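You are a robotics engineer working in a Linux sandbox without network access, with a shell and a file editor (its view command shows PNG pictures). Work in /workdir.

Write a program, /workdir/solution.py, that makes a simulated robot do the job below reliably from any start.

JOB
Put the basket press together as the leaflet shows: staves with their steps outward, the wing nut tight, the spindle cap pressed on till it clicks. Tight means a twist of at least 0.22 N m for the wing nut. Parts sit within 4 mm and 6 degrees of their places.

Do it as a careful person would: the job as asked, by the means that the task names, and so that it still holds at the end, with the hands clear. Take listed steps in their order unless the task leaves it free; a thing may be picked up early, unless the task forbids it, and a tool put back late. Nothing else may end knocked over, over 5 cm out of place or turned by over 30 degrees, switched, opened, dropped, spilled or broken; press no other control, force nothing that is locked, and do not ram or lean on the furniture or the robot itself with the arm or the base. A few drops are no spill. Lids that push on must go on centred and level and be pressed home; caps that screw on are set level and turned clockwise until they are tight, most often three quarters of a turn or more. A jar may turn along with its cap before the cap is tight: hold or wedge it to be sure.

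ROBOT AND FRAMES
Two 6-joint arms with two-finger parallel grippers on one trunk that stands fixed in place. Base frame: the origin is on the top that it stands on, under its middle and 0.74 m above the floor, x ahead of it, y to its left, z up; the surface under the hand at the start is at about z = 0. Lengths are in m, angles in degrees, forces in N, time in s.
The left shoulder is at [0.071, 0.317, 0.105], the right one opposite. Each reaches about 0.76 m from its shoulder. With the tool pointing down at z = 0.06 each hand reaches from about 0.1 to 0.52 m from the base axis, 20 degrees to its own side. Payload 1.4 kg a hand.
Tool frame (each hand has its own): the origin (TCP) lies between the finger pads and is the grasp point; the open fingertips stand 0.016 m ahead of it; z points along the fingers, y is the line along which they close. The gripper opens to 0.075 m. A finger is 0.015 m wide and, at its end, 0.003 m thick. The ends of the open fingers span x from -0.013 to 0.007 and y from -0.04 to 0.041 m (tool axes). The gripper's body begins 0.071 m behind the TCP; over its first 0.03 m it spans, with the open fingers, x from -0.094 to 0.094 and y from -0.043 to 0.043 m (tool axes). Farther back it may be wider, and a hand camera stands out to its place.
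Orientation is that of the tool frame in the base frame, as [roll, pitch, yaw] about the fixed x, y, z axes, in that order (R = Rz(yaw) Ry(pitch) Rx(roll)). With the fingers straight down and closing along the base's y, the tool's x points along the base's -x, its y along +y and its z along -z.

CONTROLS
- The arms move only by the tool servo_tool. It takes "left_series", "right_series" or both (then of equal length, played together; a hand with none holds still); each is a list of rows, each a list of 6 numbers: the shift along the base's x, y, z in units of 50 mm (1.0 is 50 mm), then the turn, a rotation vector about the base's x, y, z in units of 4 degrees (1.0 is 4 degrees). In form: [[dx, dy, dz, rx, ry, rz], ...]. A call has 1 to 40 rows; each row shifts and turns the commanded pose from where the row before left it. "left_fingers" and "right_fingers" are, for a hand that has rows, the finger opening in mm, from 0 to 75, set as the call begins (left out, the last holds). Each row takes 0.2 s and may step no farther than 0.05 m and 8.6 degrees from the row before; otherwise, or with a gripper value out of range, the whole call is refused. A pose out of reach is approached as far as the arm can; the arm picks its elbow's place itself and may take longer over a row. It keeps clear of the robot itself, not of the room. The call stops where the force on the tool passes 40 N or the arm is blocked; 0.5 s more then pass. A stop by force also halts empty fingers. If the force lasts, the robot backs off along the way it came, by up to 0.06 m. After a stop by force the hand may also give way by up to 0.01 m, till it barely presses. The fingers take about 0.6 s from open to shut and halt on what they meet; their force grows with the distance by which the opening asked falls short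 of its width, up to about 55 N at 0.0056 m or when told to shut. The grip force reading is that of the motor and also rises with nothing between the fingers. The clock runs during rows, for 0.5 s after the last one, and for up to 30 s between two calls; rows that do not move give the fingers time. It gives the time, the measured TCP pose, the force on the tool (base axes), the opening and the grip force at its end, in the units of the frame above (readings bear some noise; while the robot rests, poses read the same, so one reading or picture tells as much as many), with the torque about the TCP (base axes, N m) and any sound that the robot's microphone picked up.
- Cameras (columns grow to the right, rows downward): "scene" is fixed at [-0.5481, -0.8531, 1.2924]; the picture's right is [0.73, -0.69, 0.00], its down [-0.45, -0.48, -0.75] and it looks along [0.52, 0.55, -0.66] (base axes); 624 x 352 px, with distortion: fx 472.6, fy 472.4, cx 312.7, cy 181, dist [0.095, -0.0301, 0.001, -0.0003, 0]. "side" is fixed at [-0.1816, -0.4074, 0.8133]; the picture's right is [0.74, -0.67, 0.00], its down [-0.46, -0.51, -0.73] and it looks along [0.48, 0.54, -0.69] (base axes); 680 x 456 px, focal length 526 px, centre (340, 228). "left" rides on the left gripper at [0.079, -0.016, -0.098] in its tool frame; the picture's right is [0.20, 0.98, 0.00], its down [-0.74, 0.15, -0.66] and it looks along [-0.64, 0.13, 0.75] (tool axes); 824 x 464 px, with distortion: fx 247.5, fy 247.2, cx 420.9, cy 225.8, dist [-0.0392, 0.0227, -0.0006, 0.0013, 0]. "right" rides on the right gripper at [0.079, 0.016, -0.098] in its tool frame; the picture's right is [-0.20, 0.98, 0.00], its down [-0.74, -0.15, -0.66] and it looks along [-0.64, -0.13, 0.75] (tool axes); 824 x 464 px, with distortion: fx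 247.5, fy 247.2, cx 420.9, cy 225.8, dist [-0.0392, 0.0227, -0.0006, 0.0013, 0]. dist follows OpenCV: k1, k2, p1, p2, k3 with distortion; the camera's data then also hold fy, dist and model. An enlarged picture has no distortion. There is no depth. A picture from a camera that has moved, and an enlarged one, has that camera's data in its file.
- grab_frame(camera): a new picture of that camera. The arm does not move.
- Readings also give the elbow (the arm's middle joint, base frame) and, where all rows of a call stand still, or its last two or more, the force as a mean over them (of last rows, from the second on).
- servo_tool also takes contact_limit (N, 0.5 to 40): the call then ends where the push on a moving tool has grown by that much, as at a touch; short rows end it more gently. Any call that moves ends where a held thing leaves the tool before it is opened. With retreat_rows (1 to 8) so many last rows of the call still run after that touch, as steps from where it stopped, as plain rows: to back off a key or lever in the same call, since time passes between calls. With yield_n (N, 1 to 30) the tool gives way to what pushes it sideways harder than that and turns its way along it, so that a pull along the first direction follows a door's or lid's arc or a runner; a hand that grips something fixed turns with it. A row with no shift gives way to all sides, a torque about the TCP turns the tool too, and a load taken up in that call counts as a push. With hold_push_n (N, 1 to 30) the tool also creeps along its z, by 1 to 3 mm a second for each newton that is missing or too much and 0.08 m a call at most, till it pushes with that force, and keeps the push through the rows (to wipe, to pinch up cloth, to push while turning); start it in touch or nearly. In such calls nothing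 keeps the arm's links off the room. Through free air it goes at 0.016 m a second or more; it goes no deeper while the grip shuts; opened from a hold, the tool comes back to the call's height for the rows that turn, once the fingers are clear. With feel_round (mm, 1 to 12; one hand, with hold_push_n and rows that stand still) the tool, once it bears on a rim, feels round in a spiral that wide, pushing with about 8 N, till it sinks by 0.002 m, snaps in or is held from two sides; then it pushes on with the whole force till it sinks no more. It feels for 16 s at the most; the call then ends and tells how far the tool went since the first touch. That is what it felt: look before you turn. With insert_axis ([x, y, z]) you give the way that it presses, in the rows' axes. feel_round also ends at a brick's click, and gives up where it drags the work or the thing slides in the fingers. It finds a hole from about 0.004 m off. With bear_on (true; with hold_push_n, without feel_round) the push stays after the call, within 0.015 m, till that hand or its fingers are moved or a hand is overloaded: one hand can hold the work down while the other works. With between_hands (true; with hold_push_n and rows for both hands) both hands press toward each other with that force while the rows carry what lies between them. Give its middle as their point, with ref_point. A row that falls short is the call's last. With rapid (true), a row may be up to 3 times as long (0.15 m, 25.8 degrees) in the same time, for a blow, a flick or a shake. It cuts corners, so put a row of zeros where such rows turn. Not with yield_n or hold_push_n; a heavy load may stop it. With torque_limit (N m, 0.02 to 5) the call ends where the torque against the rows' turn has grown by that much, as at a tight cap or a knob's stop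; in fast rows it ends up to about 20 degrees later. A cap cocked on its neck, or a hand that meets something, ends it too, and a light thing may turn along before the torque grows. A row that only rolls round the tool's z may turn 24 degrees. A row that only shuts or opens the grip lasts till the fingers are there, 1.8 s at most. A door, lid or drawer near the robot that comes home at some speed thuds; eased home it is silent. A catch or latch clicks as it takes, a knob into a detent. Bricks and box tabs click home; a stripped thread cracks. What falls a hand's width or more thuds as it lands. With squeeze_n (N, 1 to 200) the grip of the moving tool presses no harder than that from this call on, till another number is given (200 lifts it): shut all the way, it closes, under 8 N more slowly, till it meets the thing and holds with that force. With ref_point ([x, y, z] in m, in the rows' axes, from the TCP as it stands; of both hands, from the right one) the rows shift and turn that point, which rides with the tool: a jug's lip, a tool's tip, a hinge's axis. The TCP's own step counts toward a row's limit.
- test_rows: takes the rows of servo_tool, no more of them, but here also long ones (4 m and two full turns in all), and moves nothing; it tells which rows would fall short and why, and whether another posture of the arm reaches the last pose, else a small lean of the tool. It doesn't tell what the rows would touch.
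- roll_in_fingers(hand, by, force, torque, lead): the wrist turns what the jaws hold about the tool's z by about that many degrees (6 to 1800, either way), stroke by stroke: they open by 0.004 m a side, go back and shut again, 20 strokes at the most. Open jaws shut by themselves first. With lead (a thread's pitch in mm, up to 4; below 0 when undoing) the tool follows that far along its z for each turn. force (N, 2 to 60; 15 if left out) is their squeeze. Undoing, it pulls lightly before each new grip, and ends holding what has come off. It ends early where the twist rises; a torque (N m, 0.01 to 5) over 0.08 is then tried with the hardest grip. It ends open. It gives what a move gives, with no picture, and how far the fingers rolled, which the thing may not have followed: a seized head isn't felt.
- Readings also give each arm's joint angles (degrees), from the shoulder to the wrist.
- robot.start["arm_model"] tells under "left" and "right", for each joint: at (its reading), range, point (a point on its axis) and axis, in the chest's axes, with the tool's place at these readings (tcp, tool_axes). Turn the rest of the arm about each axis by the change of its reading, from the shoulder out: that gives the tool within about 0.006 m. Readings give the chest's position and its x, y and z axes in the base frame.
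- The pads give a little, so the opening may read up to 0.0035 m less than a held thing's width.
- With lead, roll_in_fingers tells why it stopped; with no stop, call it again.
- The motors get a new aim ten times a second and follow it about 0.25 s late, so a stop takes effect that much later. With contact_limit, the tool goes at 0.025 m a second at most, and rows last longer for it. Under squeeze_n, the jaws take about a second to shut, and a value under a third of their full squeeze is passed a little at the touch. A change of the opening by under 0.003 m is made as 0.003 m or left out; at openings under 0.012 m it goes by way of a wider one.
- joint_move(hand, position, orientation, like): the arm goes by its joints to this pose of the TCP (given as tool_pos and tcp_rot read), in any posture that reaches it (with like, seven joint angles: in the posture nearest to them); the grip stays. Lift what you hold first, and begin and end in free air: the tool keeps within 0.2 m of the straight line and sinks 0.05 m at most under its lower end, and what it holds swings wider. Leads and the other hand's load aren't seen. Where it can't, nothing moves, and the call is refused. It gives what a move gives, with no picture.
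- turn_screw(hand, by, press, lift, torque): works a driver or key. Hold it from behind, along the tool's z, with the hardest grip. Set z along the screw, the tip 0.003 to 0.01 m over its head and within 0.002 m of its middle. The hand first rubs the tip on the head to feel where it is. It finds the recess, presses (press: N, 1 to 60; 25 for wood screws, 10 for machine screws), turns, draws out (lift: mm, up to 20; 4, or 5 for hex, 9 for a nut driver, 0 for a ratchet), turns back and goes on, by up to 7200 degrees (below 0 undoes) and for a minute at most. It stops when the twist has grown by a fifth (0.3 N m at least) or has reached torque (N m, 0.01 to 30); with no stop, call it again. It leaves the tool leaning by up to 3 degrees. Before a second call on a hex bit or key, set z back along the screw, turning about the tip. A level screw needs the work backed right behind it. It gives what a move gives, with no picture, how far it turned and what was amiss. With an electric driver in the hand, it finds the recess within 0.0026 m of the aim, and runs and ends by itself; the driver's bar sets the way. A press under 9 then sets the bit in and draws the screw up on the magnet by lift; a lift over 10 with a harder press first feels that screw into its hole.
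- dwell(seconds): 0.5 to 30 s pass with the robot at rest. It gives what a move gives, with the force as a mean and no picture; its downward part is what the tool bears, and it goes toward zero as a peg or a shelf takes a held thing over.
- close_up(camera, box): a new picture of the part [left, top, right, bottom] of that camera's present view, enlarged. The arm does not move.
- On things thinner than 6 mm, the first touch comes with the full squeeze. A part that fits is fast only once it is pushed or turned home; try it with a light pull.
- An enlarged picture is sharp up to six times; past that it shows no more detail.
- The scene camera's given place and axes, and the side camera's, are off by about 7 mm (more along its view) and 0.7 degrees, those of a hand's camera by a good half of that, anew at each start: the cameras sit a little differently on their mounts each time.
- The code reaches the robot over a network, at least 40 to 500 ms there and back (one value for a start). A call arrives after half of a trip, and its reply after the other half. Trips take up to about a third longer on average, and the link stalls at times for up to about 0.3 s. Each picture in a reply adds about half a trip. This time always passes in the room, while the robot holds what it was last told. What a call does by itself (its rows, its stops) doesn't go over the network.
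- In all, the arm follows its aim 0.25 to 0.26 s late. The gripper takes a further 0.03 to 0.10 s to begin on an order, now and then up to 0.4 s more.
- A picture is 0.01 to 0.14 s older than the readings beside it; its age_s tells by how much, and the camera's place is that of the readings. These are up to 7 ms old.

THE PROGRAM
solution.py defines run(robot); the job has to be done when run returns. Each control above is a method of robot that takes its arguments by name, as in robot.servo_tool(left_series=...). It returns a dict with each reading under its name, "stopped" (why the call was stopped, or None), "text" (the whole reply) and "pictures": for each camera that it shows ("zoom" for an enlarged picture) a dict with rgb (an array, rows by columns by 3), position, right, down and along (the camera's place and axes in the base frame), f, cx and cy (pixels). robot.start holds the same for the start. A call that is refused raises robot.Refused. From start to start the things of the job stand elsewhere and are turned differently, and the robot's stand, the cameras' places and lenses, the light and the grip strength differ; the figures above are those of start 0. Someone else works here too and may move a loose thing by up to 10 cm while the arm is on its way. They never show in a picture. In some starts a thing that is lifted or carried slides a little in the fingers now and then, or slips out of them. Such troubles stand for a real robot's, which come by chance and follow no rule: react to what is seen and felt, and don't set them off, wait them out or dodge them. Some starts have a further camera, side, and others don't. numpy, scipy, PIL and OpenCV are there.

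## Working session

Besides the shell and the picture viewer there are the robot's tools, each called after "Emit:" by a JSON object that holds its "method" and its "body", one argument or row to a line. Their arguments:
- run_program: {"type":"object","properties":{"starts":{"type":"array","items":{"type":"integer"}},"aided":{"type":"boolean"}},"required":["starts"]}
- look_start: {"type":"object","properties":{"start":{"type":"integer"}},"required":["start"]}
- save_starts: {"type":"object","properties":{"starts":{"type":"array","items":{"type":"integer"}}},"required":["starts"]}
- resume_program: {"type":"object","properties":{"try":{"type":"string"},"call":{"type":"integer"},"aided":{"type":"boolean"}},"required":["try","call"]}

Start 0 reads:
time_s: 0.0
left_tool_pos: [0.1686, 0.5396, 0.1477]
left_tcp_rot: [179.3, 0.0, -179.6]
left_force: [0.6, 0.1, -0.2]
left_ft_torque: [0.02, 0.0, 0.0]
left_gripper_width: 0.075
left_grasp_force: 0.1
left_joint angles: [-57.3, 2.3, 0.0, 97.1, 80.0, 90.4, -56.9]
left_elbow: [0.0759, 0.3258, 0.369]
right_tool_pos: [0.3979, -0.2956, 0.1189]
right_tcp_rot: [179.6, -1.6, 179.6]
right_force: [0.0, -0.2, -0.7]
right_ft_torque: [-0.02, 0.0, 0.0]
right_gripper_width: 0.075
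right_grasp_force: 0.2
right_joint angles: [0.4, 26.3, 0.0, 73.8, 81.5, 89.6, 0.9]
right_elbow: [0.1969, -0.299, 0.3419]
chest position: [-0.0003, -0.0001, 0.105]
chest axes: [[1.0, 0.0, 0.0], [0.0, 1.0, 0.0], [0.0, 0.0, 1.0]]
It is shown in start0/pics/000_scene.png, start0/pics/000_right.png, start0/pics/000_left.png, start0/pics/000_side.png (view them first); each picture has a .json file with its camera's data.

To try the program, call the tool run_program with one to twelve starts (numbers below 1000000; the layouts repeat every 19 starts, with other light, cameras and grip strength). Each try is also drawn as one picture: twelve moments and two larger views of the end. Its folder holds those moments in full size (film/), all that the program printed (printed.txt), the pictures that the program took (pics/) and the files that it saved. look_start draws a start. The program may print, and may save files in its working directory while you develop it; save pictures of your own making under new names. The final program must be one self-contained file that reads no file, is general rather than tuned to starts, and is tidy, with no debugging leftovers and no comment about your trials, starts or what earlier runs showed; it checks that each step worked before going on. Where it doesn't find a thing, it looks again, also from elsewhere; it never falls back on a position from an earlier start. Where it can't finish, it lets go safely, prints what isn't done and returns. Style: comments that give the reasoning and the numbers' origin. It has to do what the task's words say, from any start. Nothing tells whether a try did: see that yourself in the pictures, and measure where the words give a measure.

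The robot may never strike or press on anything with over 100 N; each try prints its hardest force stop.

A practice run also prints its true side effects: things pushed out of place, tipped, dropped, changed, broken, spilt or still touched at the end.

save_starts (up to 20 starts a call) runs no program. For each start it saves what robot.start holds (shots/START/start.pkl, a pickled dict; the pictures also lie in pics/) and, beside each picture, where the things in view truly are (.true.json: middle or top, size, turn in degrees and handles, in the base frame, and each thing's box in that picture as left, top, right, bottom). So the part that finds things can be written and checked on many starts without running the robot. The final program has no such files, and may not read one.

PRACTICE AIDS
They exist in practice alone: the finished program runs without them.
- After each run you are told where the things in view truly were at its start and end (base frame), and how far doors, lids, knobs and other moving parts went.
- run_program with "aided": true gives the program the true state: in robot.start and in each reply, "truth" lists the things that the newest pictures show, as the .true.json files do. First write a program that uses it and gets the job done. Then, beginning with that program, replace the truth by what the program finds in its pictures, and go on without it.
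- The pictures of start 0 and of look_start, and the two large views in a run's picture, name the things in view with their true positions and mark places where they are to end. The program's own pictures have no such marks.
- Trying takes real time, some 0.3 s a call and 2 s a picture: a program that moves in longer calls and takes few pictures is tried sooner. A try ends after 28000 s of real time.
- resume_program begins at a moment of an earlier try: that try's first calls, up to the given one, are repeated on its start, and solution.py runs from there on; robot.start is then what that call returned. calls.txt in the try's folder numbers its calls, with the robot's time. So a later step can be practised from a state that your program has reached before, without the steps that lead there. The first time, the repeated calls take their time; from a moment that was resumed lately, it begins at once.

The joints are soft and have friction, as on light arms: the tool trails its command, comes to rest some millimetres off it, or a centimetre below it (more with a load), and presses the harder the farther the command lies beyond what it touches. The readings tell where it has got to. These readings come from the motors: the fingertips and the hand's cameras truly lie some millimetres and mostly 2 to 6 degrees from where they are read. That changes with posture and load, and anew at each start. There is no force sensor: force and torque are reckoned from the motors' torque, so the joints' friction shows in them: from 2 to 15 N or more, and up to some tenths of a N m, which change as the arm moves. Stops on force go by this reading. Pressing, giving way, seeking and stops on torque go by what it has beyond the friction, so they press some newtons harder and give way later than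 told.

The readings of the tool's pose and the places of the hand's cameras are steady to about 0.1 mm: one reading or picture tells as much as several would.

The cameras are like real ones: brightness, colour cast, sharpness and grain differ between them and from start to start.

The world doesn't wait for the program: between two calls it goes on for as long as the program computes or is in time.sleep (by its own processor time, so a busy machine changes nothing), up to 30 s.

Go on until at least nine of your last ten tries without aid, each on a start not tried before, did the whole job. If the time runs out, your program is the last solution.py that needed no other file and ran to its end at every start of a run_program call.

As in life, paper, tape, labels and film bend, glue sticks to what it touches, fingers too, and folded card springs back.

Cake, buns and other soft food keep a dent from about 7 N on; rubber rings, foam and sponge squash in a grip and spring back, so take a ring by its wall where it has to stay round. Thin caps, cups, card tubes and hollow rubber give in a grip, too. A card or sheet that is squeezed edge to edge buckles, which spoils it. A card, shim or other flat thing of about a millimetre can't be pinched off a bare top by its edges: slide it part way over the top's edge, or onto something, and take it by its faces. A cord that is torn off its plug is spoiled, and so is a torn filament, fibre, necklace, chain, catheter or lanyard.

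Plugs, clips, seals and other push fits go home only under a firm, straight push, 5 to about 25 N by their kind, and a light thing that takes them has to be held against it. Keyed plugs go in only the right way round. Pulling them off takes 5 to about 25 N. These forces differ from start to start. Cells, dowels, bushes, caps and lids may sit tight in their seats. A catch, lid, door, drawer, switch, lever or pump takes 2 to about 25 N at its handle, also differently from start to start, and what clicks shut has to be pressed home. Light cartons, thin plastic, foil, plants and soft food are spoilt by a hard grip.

```bash
cd /workdir; ls -laR . | head -50; cat start0/pics/*.json; nproc; free -g; python3 -c "import cv2, scipy, numpy; print(cv2.__version__, scipy.__version__, numpy.__version__)"
```

```text
.:
total 16
drwxr-xr-x  4 agent agent 4096 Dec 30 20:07 .
drwxr-xr-x 22 root  root  4096 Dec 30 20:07 ..
drwxr-xr-x  2 agent agent 4096 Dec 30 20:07 pics
drwxr-xr-x  3 agent agent 4096 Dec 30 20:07 start0

./pics:
total 8
drwxr-xr-x 2 agent agent 4096 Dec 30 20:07 .
drwxr-xr-x 4 agent agent 4096 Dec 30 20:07 ..

./start0:
total 12
drwxr-xr-x 3 agent agent 4096 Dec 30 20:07 .
drwxr-xr-x 4 agent agent 4096 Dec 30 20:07 ..
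drwxr-xr-x 2 agent agent 4096 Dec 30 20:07 pics

./start0/pics:
total 2052
drwxr-xr-x 2 agent agent   4096 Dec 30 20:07 .
drwxr-xr-x 3 agent agent   4096 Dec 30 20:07 ..
-rw-r--r-- 1 agent agent    276 Jan  1  1970 000_left.json
-rw-r--r-- 1 agent agent 581564 Jan  1  1970 000_left.png
-rw-r--r-- 1 agent agent    278 Jan  1  1970 000_right.json
-rw-r--r-- 1 agent agent 515091 Jan  1  1970 000_right.png
-rw-r--r-- 1 agent agent    275 Jan  1  1970 000_scene.json
-rw-r--r-- 1 agent agent 382306 Jan  1  1970 000_scene.png
-rw-r--r-- 1 agent agent    199 Jan  1  1970 000_side.json
-rw-r--r-- 1 agent agent 591248 Jan  1  1970 000_side.png
{"position": [0.0898, 0.5218, 0.2456], "right": [-0.2109, 0.9774, 0.0126], "down": [0.7381, 0.1508, 0.6576], "along": [0.6409, 0.148, -0.7533], "f": 247.5, "cx": 420.9, "cy": 225.8, "fy": 247.2, "dist": [-0.0392, 0.0227, -0.0006, 0.0013, 0], "model": "radial", "age_s": 0.045}{"position": [0.3221, -0.2795, 0.2188], "right": [0.2092, 0.9779, 0.0001], "down": [0.7568, -0.162, 0.6333], "along": [0.6194, -0.1324, -0.7739], "f": 247.5, "cx": 420.9, "cy": 225.8, "fy": 247.2, "dist": [-0.0392, 0.0227, -0.0006, 0.0013, 0], "model": "radial", "age_s": 0.044}{"position": [-0.5481, -0.8531, 1.2924], "right": [0.7261, -0.6876, 0.0], "down": [-0.453, -0.4784, -0.7522], "along": [0.5172, 0.5462, -0.6589], "f": 472.6, "cx": 312.7, "cy": 181.0, "fy": 472.4, "dist": [0.095, -0.0301, 0.001, -0.0003, 0], "model": "radial", "age_s": 0.02}{"position": [-0.1816, -0.4074, 0.8133], "right": [0.7441, -0.6681, 0.0], "down": [-0.4595, -0.5118, -0.7259], "along": [0.485, 0.5402, -0.6878], "f": 525.7, "cx": 340.0, "cy": 228.0, "age_s": 0.016}2
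               total        used        free      shared  buff/cache   available
Mem:               3           0           3           0           0           3
Swap:              0           0           0
4.12.0 1.16.1 2.3.5
```

View /workdir/start0/pics/000_scene.png

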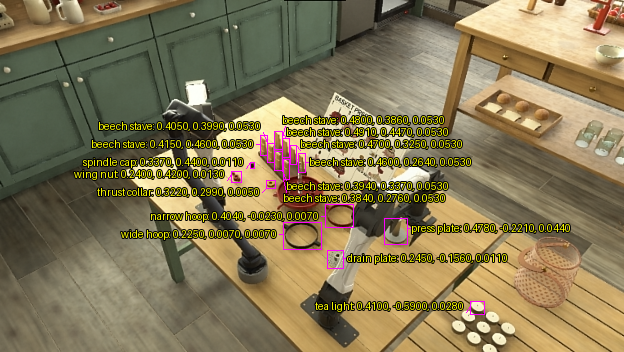

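View /workdir/start0/pics/000_side.png

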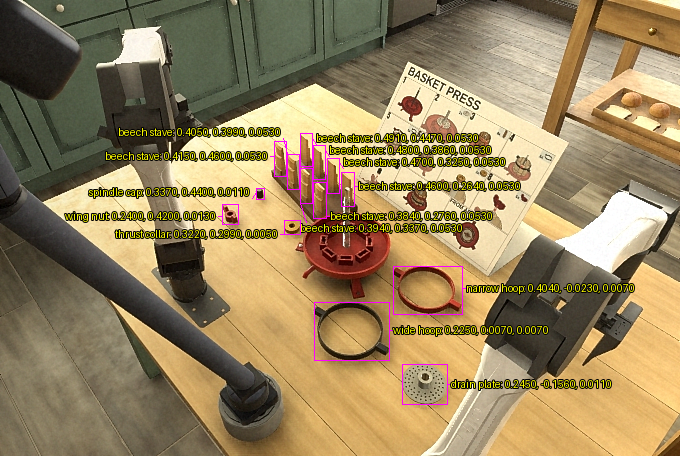

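View /workdir/start0/pics/000_left.png

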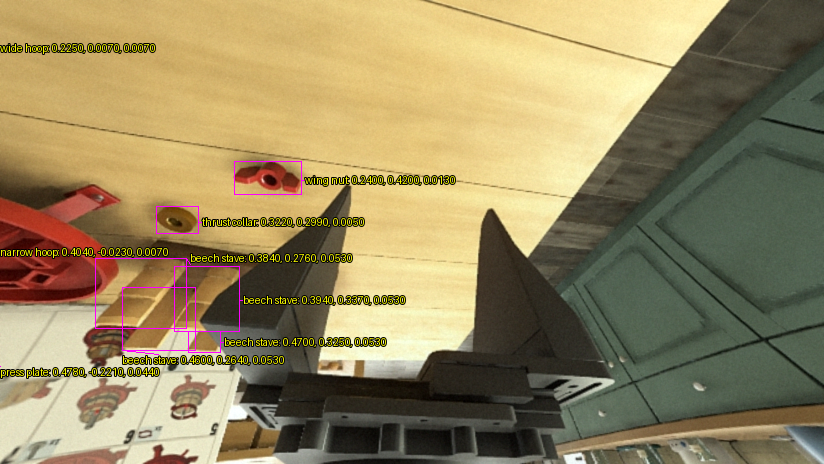

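View /workdir/start0/pics/000_right.png

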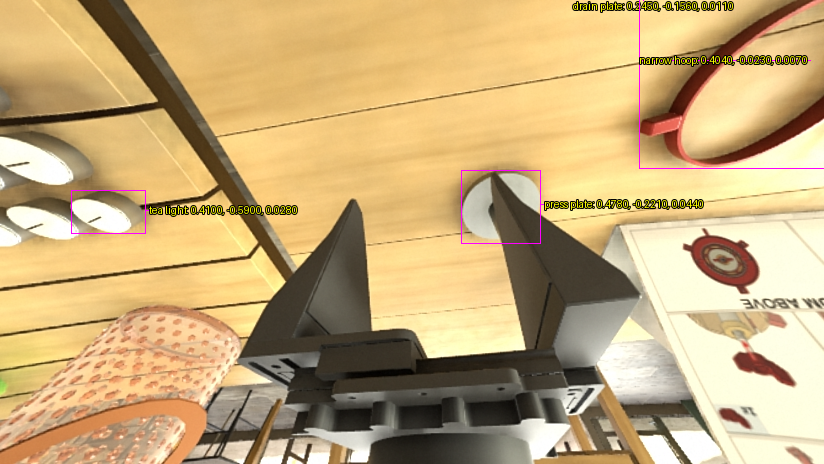

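Emit:
{"method": "save_starts", "body": {
  "starts": [0,1,2,3,4,5,6,7,8,9,10,11,12,13,14,15,16,17,18]
}}

```text
shots/0: start.pkl, pics/000_scene.true.json, pics/000_right.true.json, pics/000_left.true.json, pics/000_side.true.json
shots/1: start.pkl, pics/000_scene.true.json, pics/000_right.true.json, pics/000_left.true.json, pics/000_side.true.json
shots/2: start.pkl, pics/000_scene.true.json, pics/000_right.true.json, pics/000_left.true.json, pics/000_side.true.json
shots/3: start.pkl, pics/000_scene.true.json, pics/000_right.true.json, pics/000_left.true.json, pics/000_side.true.json
shots/4: start.pkl, pics/000_scene.true.json, pics/000_right.true.json, pics/000_left.true.json, pics/000_side.true.json
shots/5: start.pkl, pics/000_scene.true.json, pics/000_right.true.json, pics/000_left.true.json, pics/000_side.true.json
shots/6: start.pkl, pics/000_scene.true.json, pics/000_right.true.json, pics/000_left.true.json, pics/000_side.true.json
shots/7: start.pkl, pics/000_scene.true.json, pics/000_right.true.json, pics/000_left.true.json, pics/000_side.true.json
shots/8: start.pkl, pics/000_scene.true.json, pics/000_right.true.json, pics/000_left.true.json, pics/000_side.true.json
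shots/9: start.pkl, pics/000_scene.true.json, pics/000_right.true.json, pics/000_left.true.json, pics/000_side.true.json
shots/10: start.pkl, pics/000_scene.true.json, pics/000_right.true.json, pics/000_left.true.json, pics/000_side.true.json
shots/11: start.pkl, pics/000_scene.true.json, pics/000_right.true.json, pics/000_left.true.json, pics/000_side.true.json
shots/12: start.pkl, pics/000_scene.true.json, pics/000_right.true.json, pics/000_left.true.json, pics/000_side.true.json
start 13: the simulator could not run this start; take another
shots/14: start.pkl, pics/000_scene.true.json, pics/000_right.true.json, pics/000_left.true.json, pics/000_side.true.json
shots/15: start.pkl, pics/000_scene.true.json, pics/000_right.true.json, pics/000_left.true.json, pics/000_side.true.json
shots/16: start.pkl, pics/000_scene.true.json, pics/000_right.true.json, pics/000_left.true.json, pics/000_side.true.json
shots/17: start.pkl, pics/000_scene.true.json, pics/000_right.true.json, pics/000_left.true.json, pics/000_side.true.json
shots/18: start.pkl, pics/000_scene.true.json, pics/000_right.true.json, pics/000_left.true.json, pics/000_side.true.json
```

```bash
cd /workdir; cat > solution.py <<'EOF'
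def run(robot):
    print(robot.start.keys())
    print(robot.start["text"])
    print(robot.start["arm_model"])
    print([m for m in dir(robot) if not m.startswith('_')])
    r = robot.close_up(camera="side", box=[370, 55, 570, 280])
    print(r["text"])
    r = robot.close_up(camera="side", box=[385, 60, 485, 160])
    r = robot.close_up(camera="side", box=[465, 90, 570, 195])
    r = robot.close_up(camera="side", box=[370, 120, 470, 220])
    r = robot.close_up(camera="side", box=[440, 160, 540, 270])
    r = robot.close_up(camera="side", box=[285, 190, 405, 310])
    r = robot.close_up(camera="side", box=[260, 125, 370, 235])
    r = robot.close_up(camera="side", box=[210, 175, 310, 245])
    r = robot.close_up(camera="side", box=[305, 255, 475, 410])
    print(r.keys(), r["pictures"]["zoom"].keys())
EOF
```

```text
(no output)
```

Emit:
{"method": "run_program", "body": {
  "starts": [0],
  "aided": true
}}

```text
start 0: the program ran to its end; ended at 3 s after 9 calls; force stops 0; side effects: none; picture: runs/002_start0/film.png
truly, at the start (base frame, m): drain plate middle [0.245, -0.156, 0.011], turned -74.0 degrees; beech stave middle [0.415, 0.46, 0.053], turned 80.0 degrees; beech stave middle [0.405, 0.399, 0.053], turned 80.0 degrees; beech stave middle [0.394, 0.337, 0.053], turned 80.0 degrees; beech stave middle [0.384, 0.276, 0.053], turned 80.0 degrees; beech stave middle [0.491, 0.447, 0.053], turned -100.0 degrees; beech stave middle [0.48, 0.386, 0.053], turned -100.0 degrees; beech stave middle [0.47, 0.325, 0.053], turned -100.0 degrees; beech stave middle [0.46, 0.264, 0.053], turned -100.0 degrees; wide hoop middle [0.225, 0.007, 0.007], turned -78.0 degrees; narrow hoop middle [0.404, -0.023, 0.007], turned -82.0 degrees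; press plate middle [0.478, -0.221, 0.044], turned -120.0 degrees; thrust collar middle [0.322, 0.299, 0.005], turned -67.0 degrees; wing nut middle [0.24, 0.42, 0.013], turned -96.0 degrees; spindle cap middle [0.337, 0.44, 0.011], turned -69.0 degrees; tea light middle [0.41, -0.59, 0.028], turned 114.0 degrees
truly, at the end (base frame, m): drain plate middle [0.245, -0.156, 0.011], turned -74.0 degrees; beech stave middle [0.415, 0.46, 0.053], turned 80.0 degrees; beech stave middle [0.405, 0.399, 0.053], turned 80.0 degrees; beech stave middle [0.394, 0.337, 0.053], turned 80.0 degrees; beech stave middle [0.384, 0.276, 0.053], turned 80.0 degrees; beech stave middle [0.491, 0.447, 0.053], turned -100.0 degrees; beech stave middle [0.48, 0.386, 0.053], turned -100.0 degrees; beech stave middle [0.47, 0.325, 0.053], turned -100.0 degrees; beech stave middle [0.46, 0.264, 0.053], turned -100.0 degrees; wide hoop middle [0.225, 0.007, 0.007], turned -78.0 degrees; narrow hoop middle [0.404, -0.023, 0.007], turned -82.0 degrees; press plate middle [0.478, -0.221, 0.044], turned -120.0 degrees; thrust collar middle [0.322, 0.299, 0.005], turned -67.0 degrees; wing nut middle [0.24, 0.42, 0.013], turned -96.0 degrees; spindle cap middle [0.337, 0.44, 0.011], turned -69.0 degrees; tea light middle [0.41, -0.59, 0.028], turned 114.0 degrees
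rasp_force', 'right_joint angles', 'right_elbow', 'chest position', 'chest axes', 'truth', 'pictures', 'arm_model'])
time_s: 0.0
left_tool_pos: [0.1686, 0.5396, 0.1477]
left_tcp_rot: [179.3, 0.0, -179.6]
left_force: [0.6, 0.1, -0.2]
left_ft_torque: [0.02, 0.0, 0.0]
left_gripper_width: 0.075
left_grasp_force: 0.1
left_joint angles: [-57.3, 2.3, 0.0, 97.1, 80.0, 90.4, -56.9]
left_elbow: [0.0759, 0.3258, 0.369]
right_tool_pos: [0.3979, -0.2956, 0.1189]
right_tcp_rot: [179.6, -1.6, 179.6]
right_force: [0.0, -0.2, -0.7]
right_ft_torque: [-0.02, 0.0, 0.0]
right_gripper_width: 0.075
right_grasp_force: 0.2
right_joint angles: [0.4, 26.3, 0.0, 73.8, 81.5, 89.6, 0.9]
right_elbow: [0.1969, -0.299, 0.3419]
chest position: [-0.0003, -0.0001, 0.105]
chest axes: [[1.0, 0.0, 0.0], [0.0, 1.0, 0.0], [0.0, 0.0, 1.0]]
{'left': {'at': [-57.34, 2.26, 0.0, 97.13, 80.0, 90.37, -56.92], 'range': [[-148.0, 173.0], [-88.0, 118.0], [0.0, 0.0], [2.0, 175.0], [-88.0, 88.0], [2.0, 178.0], [-118.0, 118.0]], 'point': [[0.06, 0.3, -0.0409], [0.0708, 0.3168, 0.0], [0.0708, 0.3168, 0.0], [0.0764, 0.3256, 0.2638], [0.2122, 0.5374, 0.283], [0.2339, 0.5713, 0.2094], [0.2126, 0.5385, 0.1737]], 'axis': [[0.0, 0.0, -1.0], [-0.8419, 0.5396, 0.0], [0.0, 0.0, 0.0], [-0.8419, 0.5396, 0.0], [-0.8419, 0.5396, 0.0], [0.5396, 0.8419, 0.0105], [-0.0003, -0.0123, 0.9999]], 'slides': [False, False, False, False, False, False, False], 'tcp': [0.1686, 0.5397, 0.0427], 'tool_axes': [[-1.0, -0.0074, -0.0004], [-0.0074, 0.9999, 0.0123], [0.0003, 0.0123, -0.9999]]}, 'right': {'at': [0.44, 26.34, 0.0, 73.79, 81.51, 89.62, 0.86], 'range': [[-148.0, 173.0], [-88.0, 118.0], [0.0, 0.0], [2.0, 175.0], [-88.0, 88.0], [2.0, 178.0], [-118.0, 118.0]], 'point': [[0.06, -0.3, -0.0409], [0.08, -0.2998, 0.0], [0.08, -0.2998, 0.0], [0.1971, -0.2989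, 0.2366], [0.4489, -0.297, 0.2526], [0.4862, -0.2967, 0.1775], [0.4457, -0.2968, 0.1433]], 'axis': [[0.0, 0.0, 1.0], [-0.0077, 1.0, 0.0], [0.0, 0.0, 0.0], [-0.0077, 1.0, 0.0], [-0.0077, 1.0, 0.0], [-0.9996, -0.0077, 0.0286], [-0.0287, 0.0063, -0.9996]], 'slides': [False, False, False, False, False, False, False], 'tcp': [0.398, -0.2957, 0.0137], 'tool_axes': [[-0.9996, 0.0073, 0.0287], [0.0075, 1.0, 0.0061], [-0.0287, 0.0063, -0.9996]]}}
['Refused', 'start']
2.03 times; it has an f, cx and cy of its own
dict_keys(['stopped', 'text', '2.94 times; it has an f, cx and cy of its own', 'truth', 'pictures']) dict_keys(['position', 'right', 'down', 'along', 'f', 'cx', 'cy', 'age_s', 'rgb'])
```

```bash
cd /workdir; ls -R runs | head -60; cat runs/002_start0/calls.txt; cat shots/0/pics/000_side.true.json; echo; head -c 1500 runs/002_start0/printed.txt
```

```text
runs:
002_start0

runs/002_start0:
calls.txt
film
film.png
pics
printed.txt
solution.py

runs/002_start0/film:
00_0s.png
01_0s.png
02_0s.png
03_0s.png
04_0s.png
05_0s.png
06_3s.png
07_3s.png
08_3s.png
09_3s.png
10_3s.png
11_3s.png

runs/002_start0/pics:
000_left.json
000_left.png
000_right.json
000_right.png
000_scene.json
000_scene.png
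000_side.json
000_side.png
001_zoom.json
001_zoom.png
002_zoom.json
002_zoom.png
003_zoom.json
003_zoom.png
004_zoom.json
004_zoom.png
005_zoom.json
005_zoom.png
006_zoom.json
006_zoom.png
007_zoom.json
007_zoom.png
008_zoom.json
008_zoom.png
009_zoom.json
009_zoom.png
1 0.2 s close_up
2 0.5 s close_up
3 0.8 s close_up
4 1.2 s close_up
5 1.6 s close_up
6 1.9 s close_up
7 2.4 s close_up
8 2.7 s close_up
9 3.0 s close_up
{"time_s": 0.0, "things": [{"name": "drain plate", "centre": [0.245, -0.156, 0.011], "size": [0.073, 0.073, 0.022], "yaw": -74.0, "tilt": 0, "foot_top_z": [0.0, 0.022], "box": [402, 364, 447, 404]}, {"name": "beech stave", "centre": [0.415, 0.46, 0.053], "size": [0.031, 0.016, 0.095], "yaw": 80.0, "tilt": 1, "foot_top_z": [0.006, 0.101], "box": [274, 141, 286, 176]}, {"name": "beech stave", "centre": [0.405, 0.399, 0.053], "size": [0.031, 0.016, 0.095], "yaw": 80.0, "tilt": 1, "foot_top_z": [0.006, 0.101], "box": [287, 154, 299, 189]}, {"name": "beech stave", "centre": [0.394, 0.337, 0.053], "size": [0.031, 0.016, 0.095], "yaw": 80.0, "tilt": 1, "foot_top_z": [0.006, 0.101], "box": [300, 168, 312, 203]}, {"name": "beech stave", "centre": [0.384, 0.276, 0.053], "size": [0.031, 0.016, 0.095], "yaw": 80.0, "tilt": 1, "foot_top_z": [0.006, 0.101], "box": [313, 182, 326, 218]}, {"name": "beech stave", "centre": [0.491, 0.447, 0.053], "size": [0.031, 0.016, 0.095], "yaw": -100.0, "tilt": 1, "foot_top_z": [0.006, 0.101], "box": [300, 133, 312, 166]}, {"name": "beech stave", "centre": [0.48, 0.386, 0.053], "size": [0.031, 0.016, 0.095], "yaw": -100.0, "tilt": 1, "foot_top_z": [0.006, 0.101], "box": [313, 145, 325, 179]}, {"name": "beech stave", "centre": [0.47, 0.325, 0.053], "size": [0.031, 0.016, 0.095], "yaw": -100.0, "tilt": 1, "foot_top_z": [0.006, 0.101], "box":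 [327, 158, 339, 193]}, {"name": "beech stave", "centre": [0.46, 0.264, 0.053], "size": [0.031, 0.016, 0.095], "yaw": -100.0, "tilt": 1, "foot_top_z": [0.006, 0.101], "box": [341, 172, 354, 206]}, {"name": "wide hoop", "centre": [0.225, 0.007, 0.007], "size": [0.163, 0.119, 0.014], "yaw": -78.0, "tilt": 0, "foot_top_z": [0.0, 0.014], "box": [314, 302, 389, 360]}, {"name": "narrow hoop", "centre": [0.404, -0.023, 0.007], "size": [0.154, 0.11, 0.014], "yaw": -82.0, "tilt": 0, "foot_top_z": [0.0, 0.014], "box": [393, 266, 462, 314]}, {"name": "press plate", "centre": [0.478, -0.221, 0.044], "size": [0.077, 0.077, 0.088], "yaw": -120.0, "tilt": 0, "foot_top_z": [0.0, 0.088]}, {"name": "thrust collar", "centre": [0.322, 0.299, 0.005], "size": [0.033, 0.033, 0.01], "yaw": -67.0, "tilt": 0, "foot_top_z": [0.0, 0.01], "box": [284, 220, 300, 234]}, {"name": "wing nut", "centre": [0.24, 0.42, 0.013], "size": [0.058, 0.024, 0.025], "yaw": -96.0, "tilt": 0, "foot_top_z": [0.0, 0.025], "box": [222, 204, 238, 224]}, {"name": "spindle cap", "centre": [0.337, 0.44, 0.011], "size": [0.018, 0.018, 0.021], "yaw": -69.0, "tilt": 0, "foot_top_z": [0.0, 0.021], "box": [256, 188, 264, 199]}, {"name": "tea light", "centre": [0.41, -0.59, 0.028], "size": [0.038, 0.038, 0.015], "yaw": 114.0, "tilt": 0, "foot_top_z": [0.02, 0.035]}]}
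dict_keys(['stopped', 'text', 'time_s', 'left_tool_pos', 'left_tcp_rot', 'left_force', 'left_ft_torque', 'left_gripper_width', 'left_grasp_force', 'left_joint angles', 'left_elbow', 'right_tool_pos', 'right_tcp_rot', 'right_force', 'right_ft_torque', 'right_gripper_width', 'right_grasp_force', 'right_joint angles', 'right_elbow', 'chest position', 'chest axes', 'truth', 'pictures', 'arm_model'])
time_s: 0.0
left_tool_pos: [0.1686, 0.5396, 0.1477]
left_tcp_rot: [179.3, 0.0, -179.6]
left_force: [0.6, 0.1, -0.2]
left_ft_torque: [0.02, 0.0, 0.0]
left_gripper_width: 0.075
left_grasp_force: 0.1
left_joint angles: [-57.3, 2.3, 0.0, 97.1, 80.0, 90.4, -56.9]
left_elbow: [0.0759, 0.3258, 0.369]
right_tool_pos: [0.3979, -0.2956, 0.1189]
right_tcp_rot: [179.6, -1.6, 179.6]
right_force: [0.0, -0.2, -0.7]
right_ft_torque: [-0.02, 0.0, 0.0]
right_gripper_width: 0.075
right_grasp_force: 0.2
right_joint angles: [0.4, 26.3, 0.0, 73.8, 81.5, 89.6, 0.9]
right_elbow: [0.1969, -0.299, 0.3419]
chest position: [-0.0003, -0.0001, 0.105]
chest axes: [[1.0, 0.0, 0.0], [0.0, 1.0, 0.0], [0.0, 0.0, 1.0]]
{'left': {'at': [-57.34, 2.26, 0.0, 97.13, 80.0, 90.37, -56.92], 'range': [[-148.0, 173.0], [-88.0, 118.0], [0.0, 0.0], [2.0, 175.0], [-88.0, 88.0], [2.0, 178.0], [-118.0, 118.0]], 'point': [[0.06, 0.3, -0.0409], [0.0708, 0.3168, 0.0], [0.0708, 0.3168, 0.0], [0.0764, 0.3256, 0.2638], [0.2122, 0.5374, 0.283], [0.2339, 0.5713, 0.2094], [0.2126, 0.5385, 0.1737]], 'axis': [[0.0, 0.0, -1.0], [-0.8419, 0.5396, 
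```

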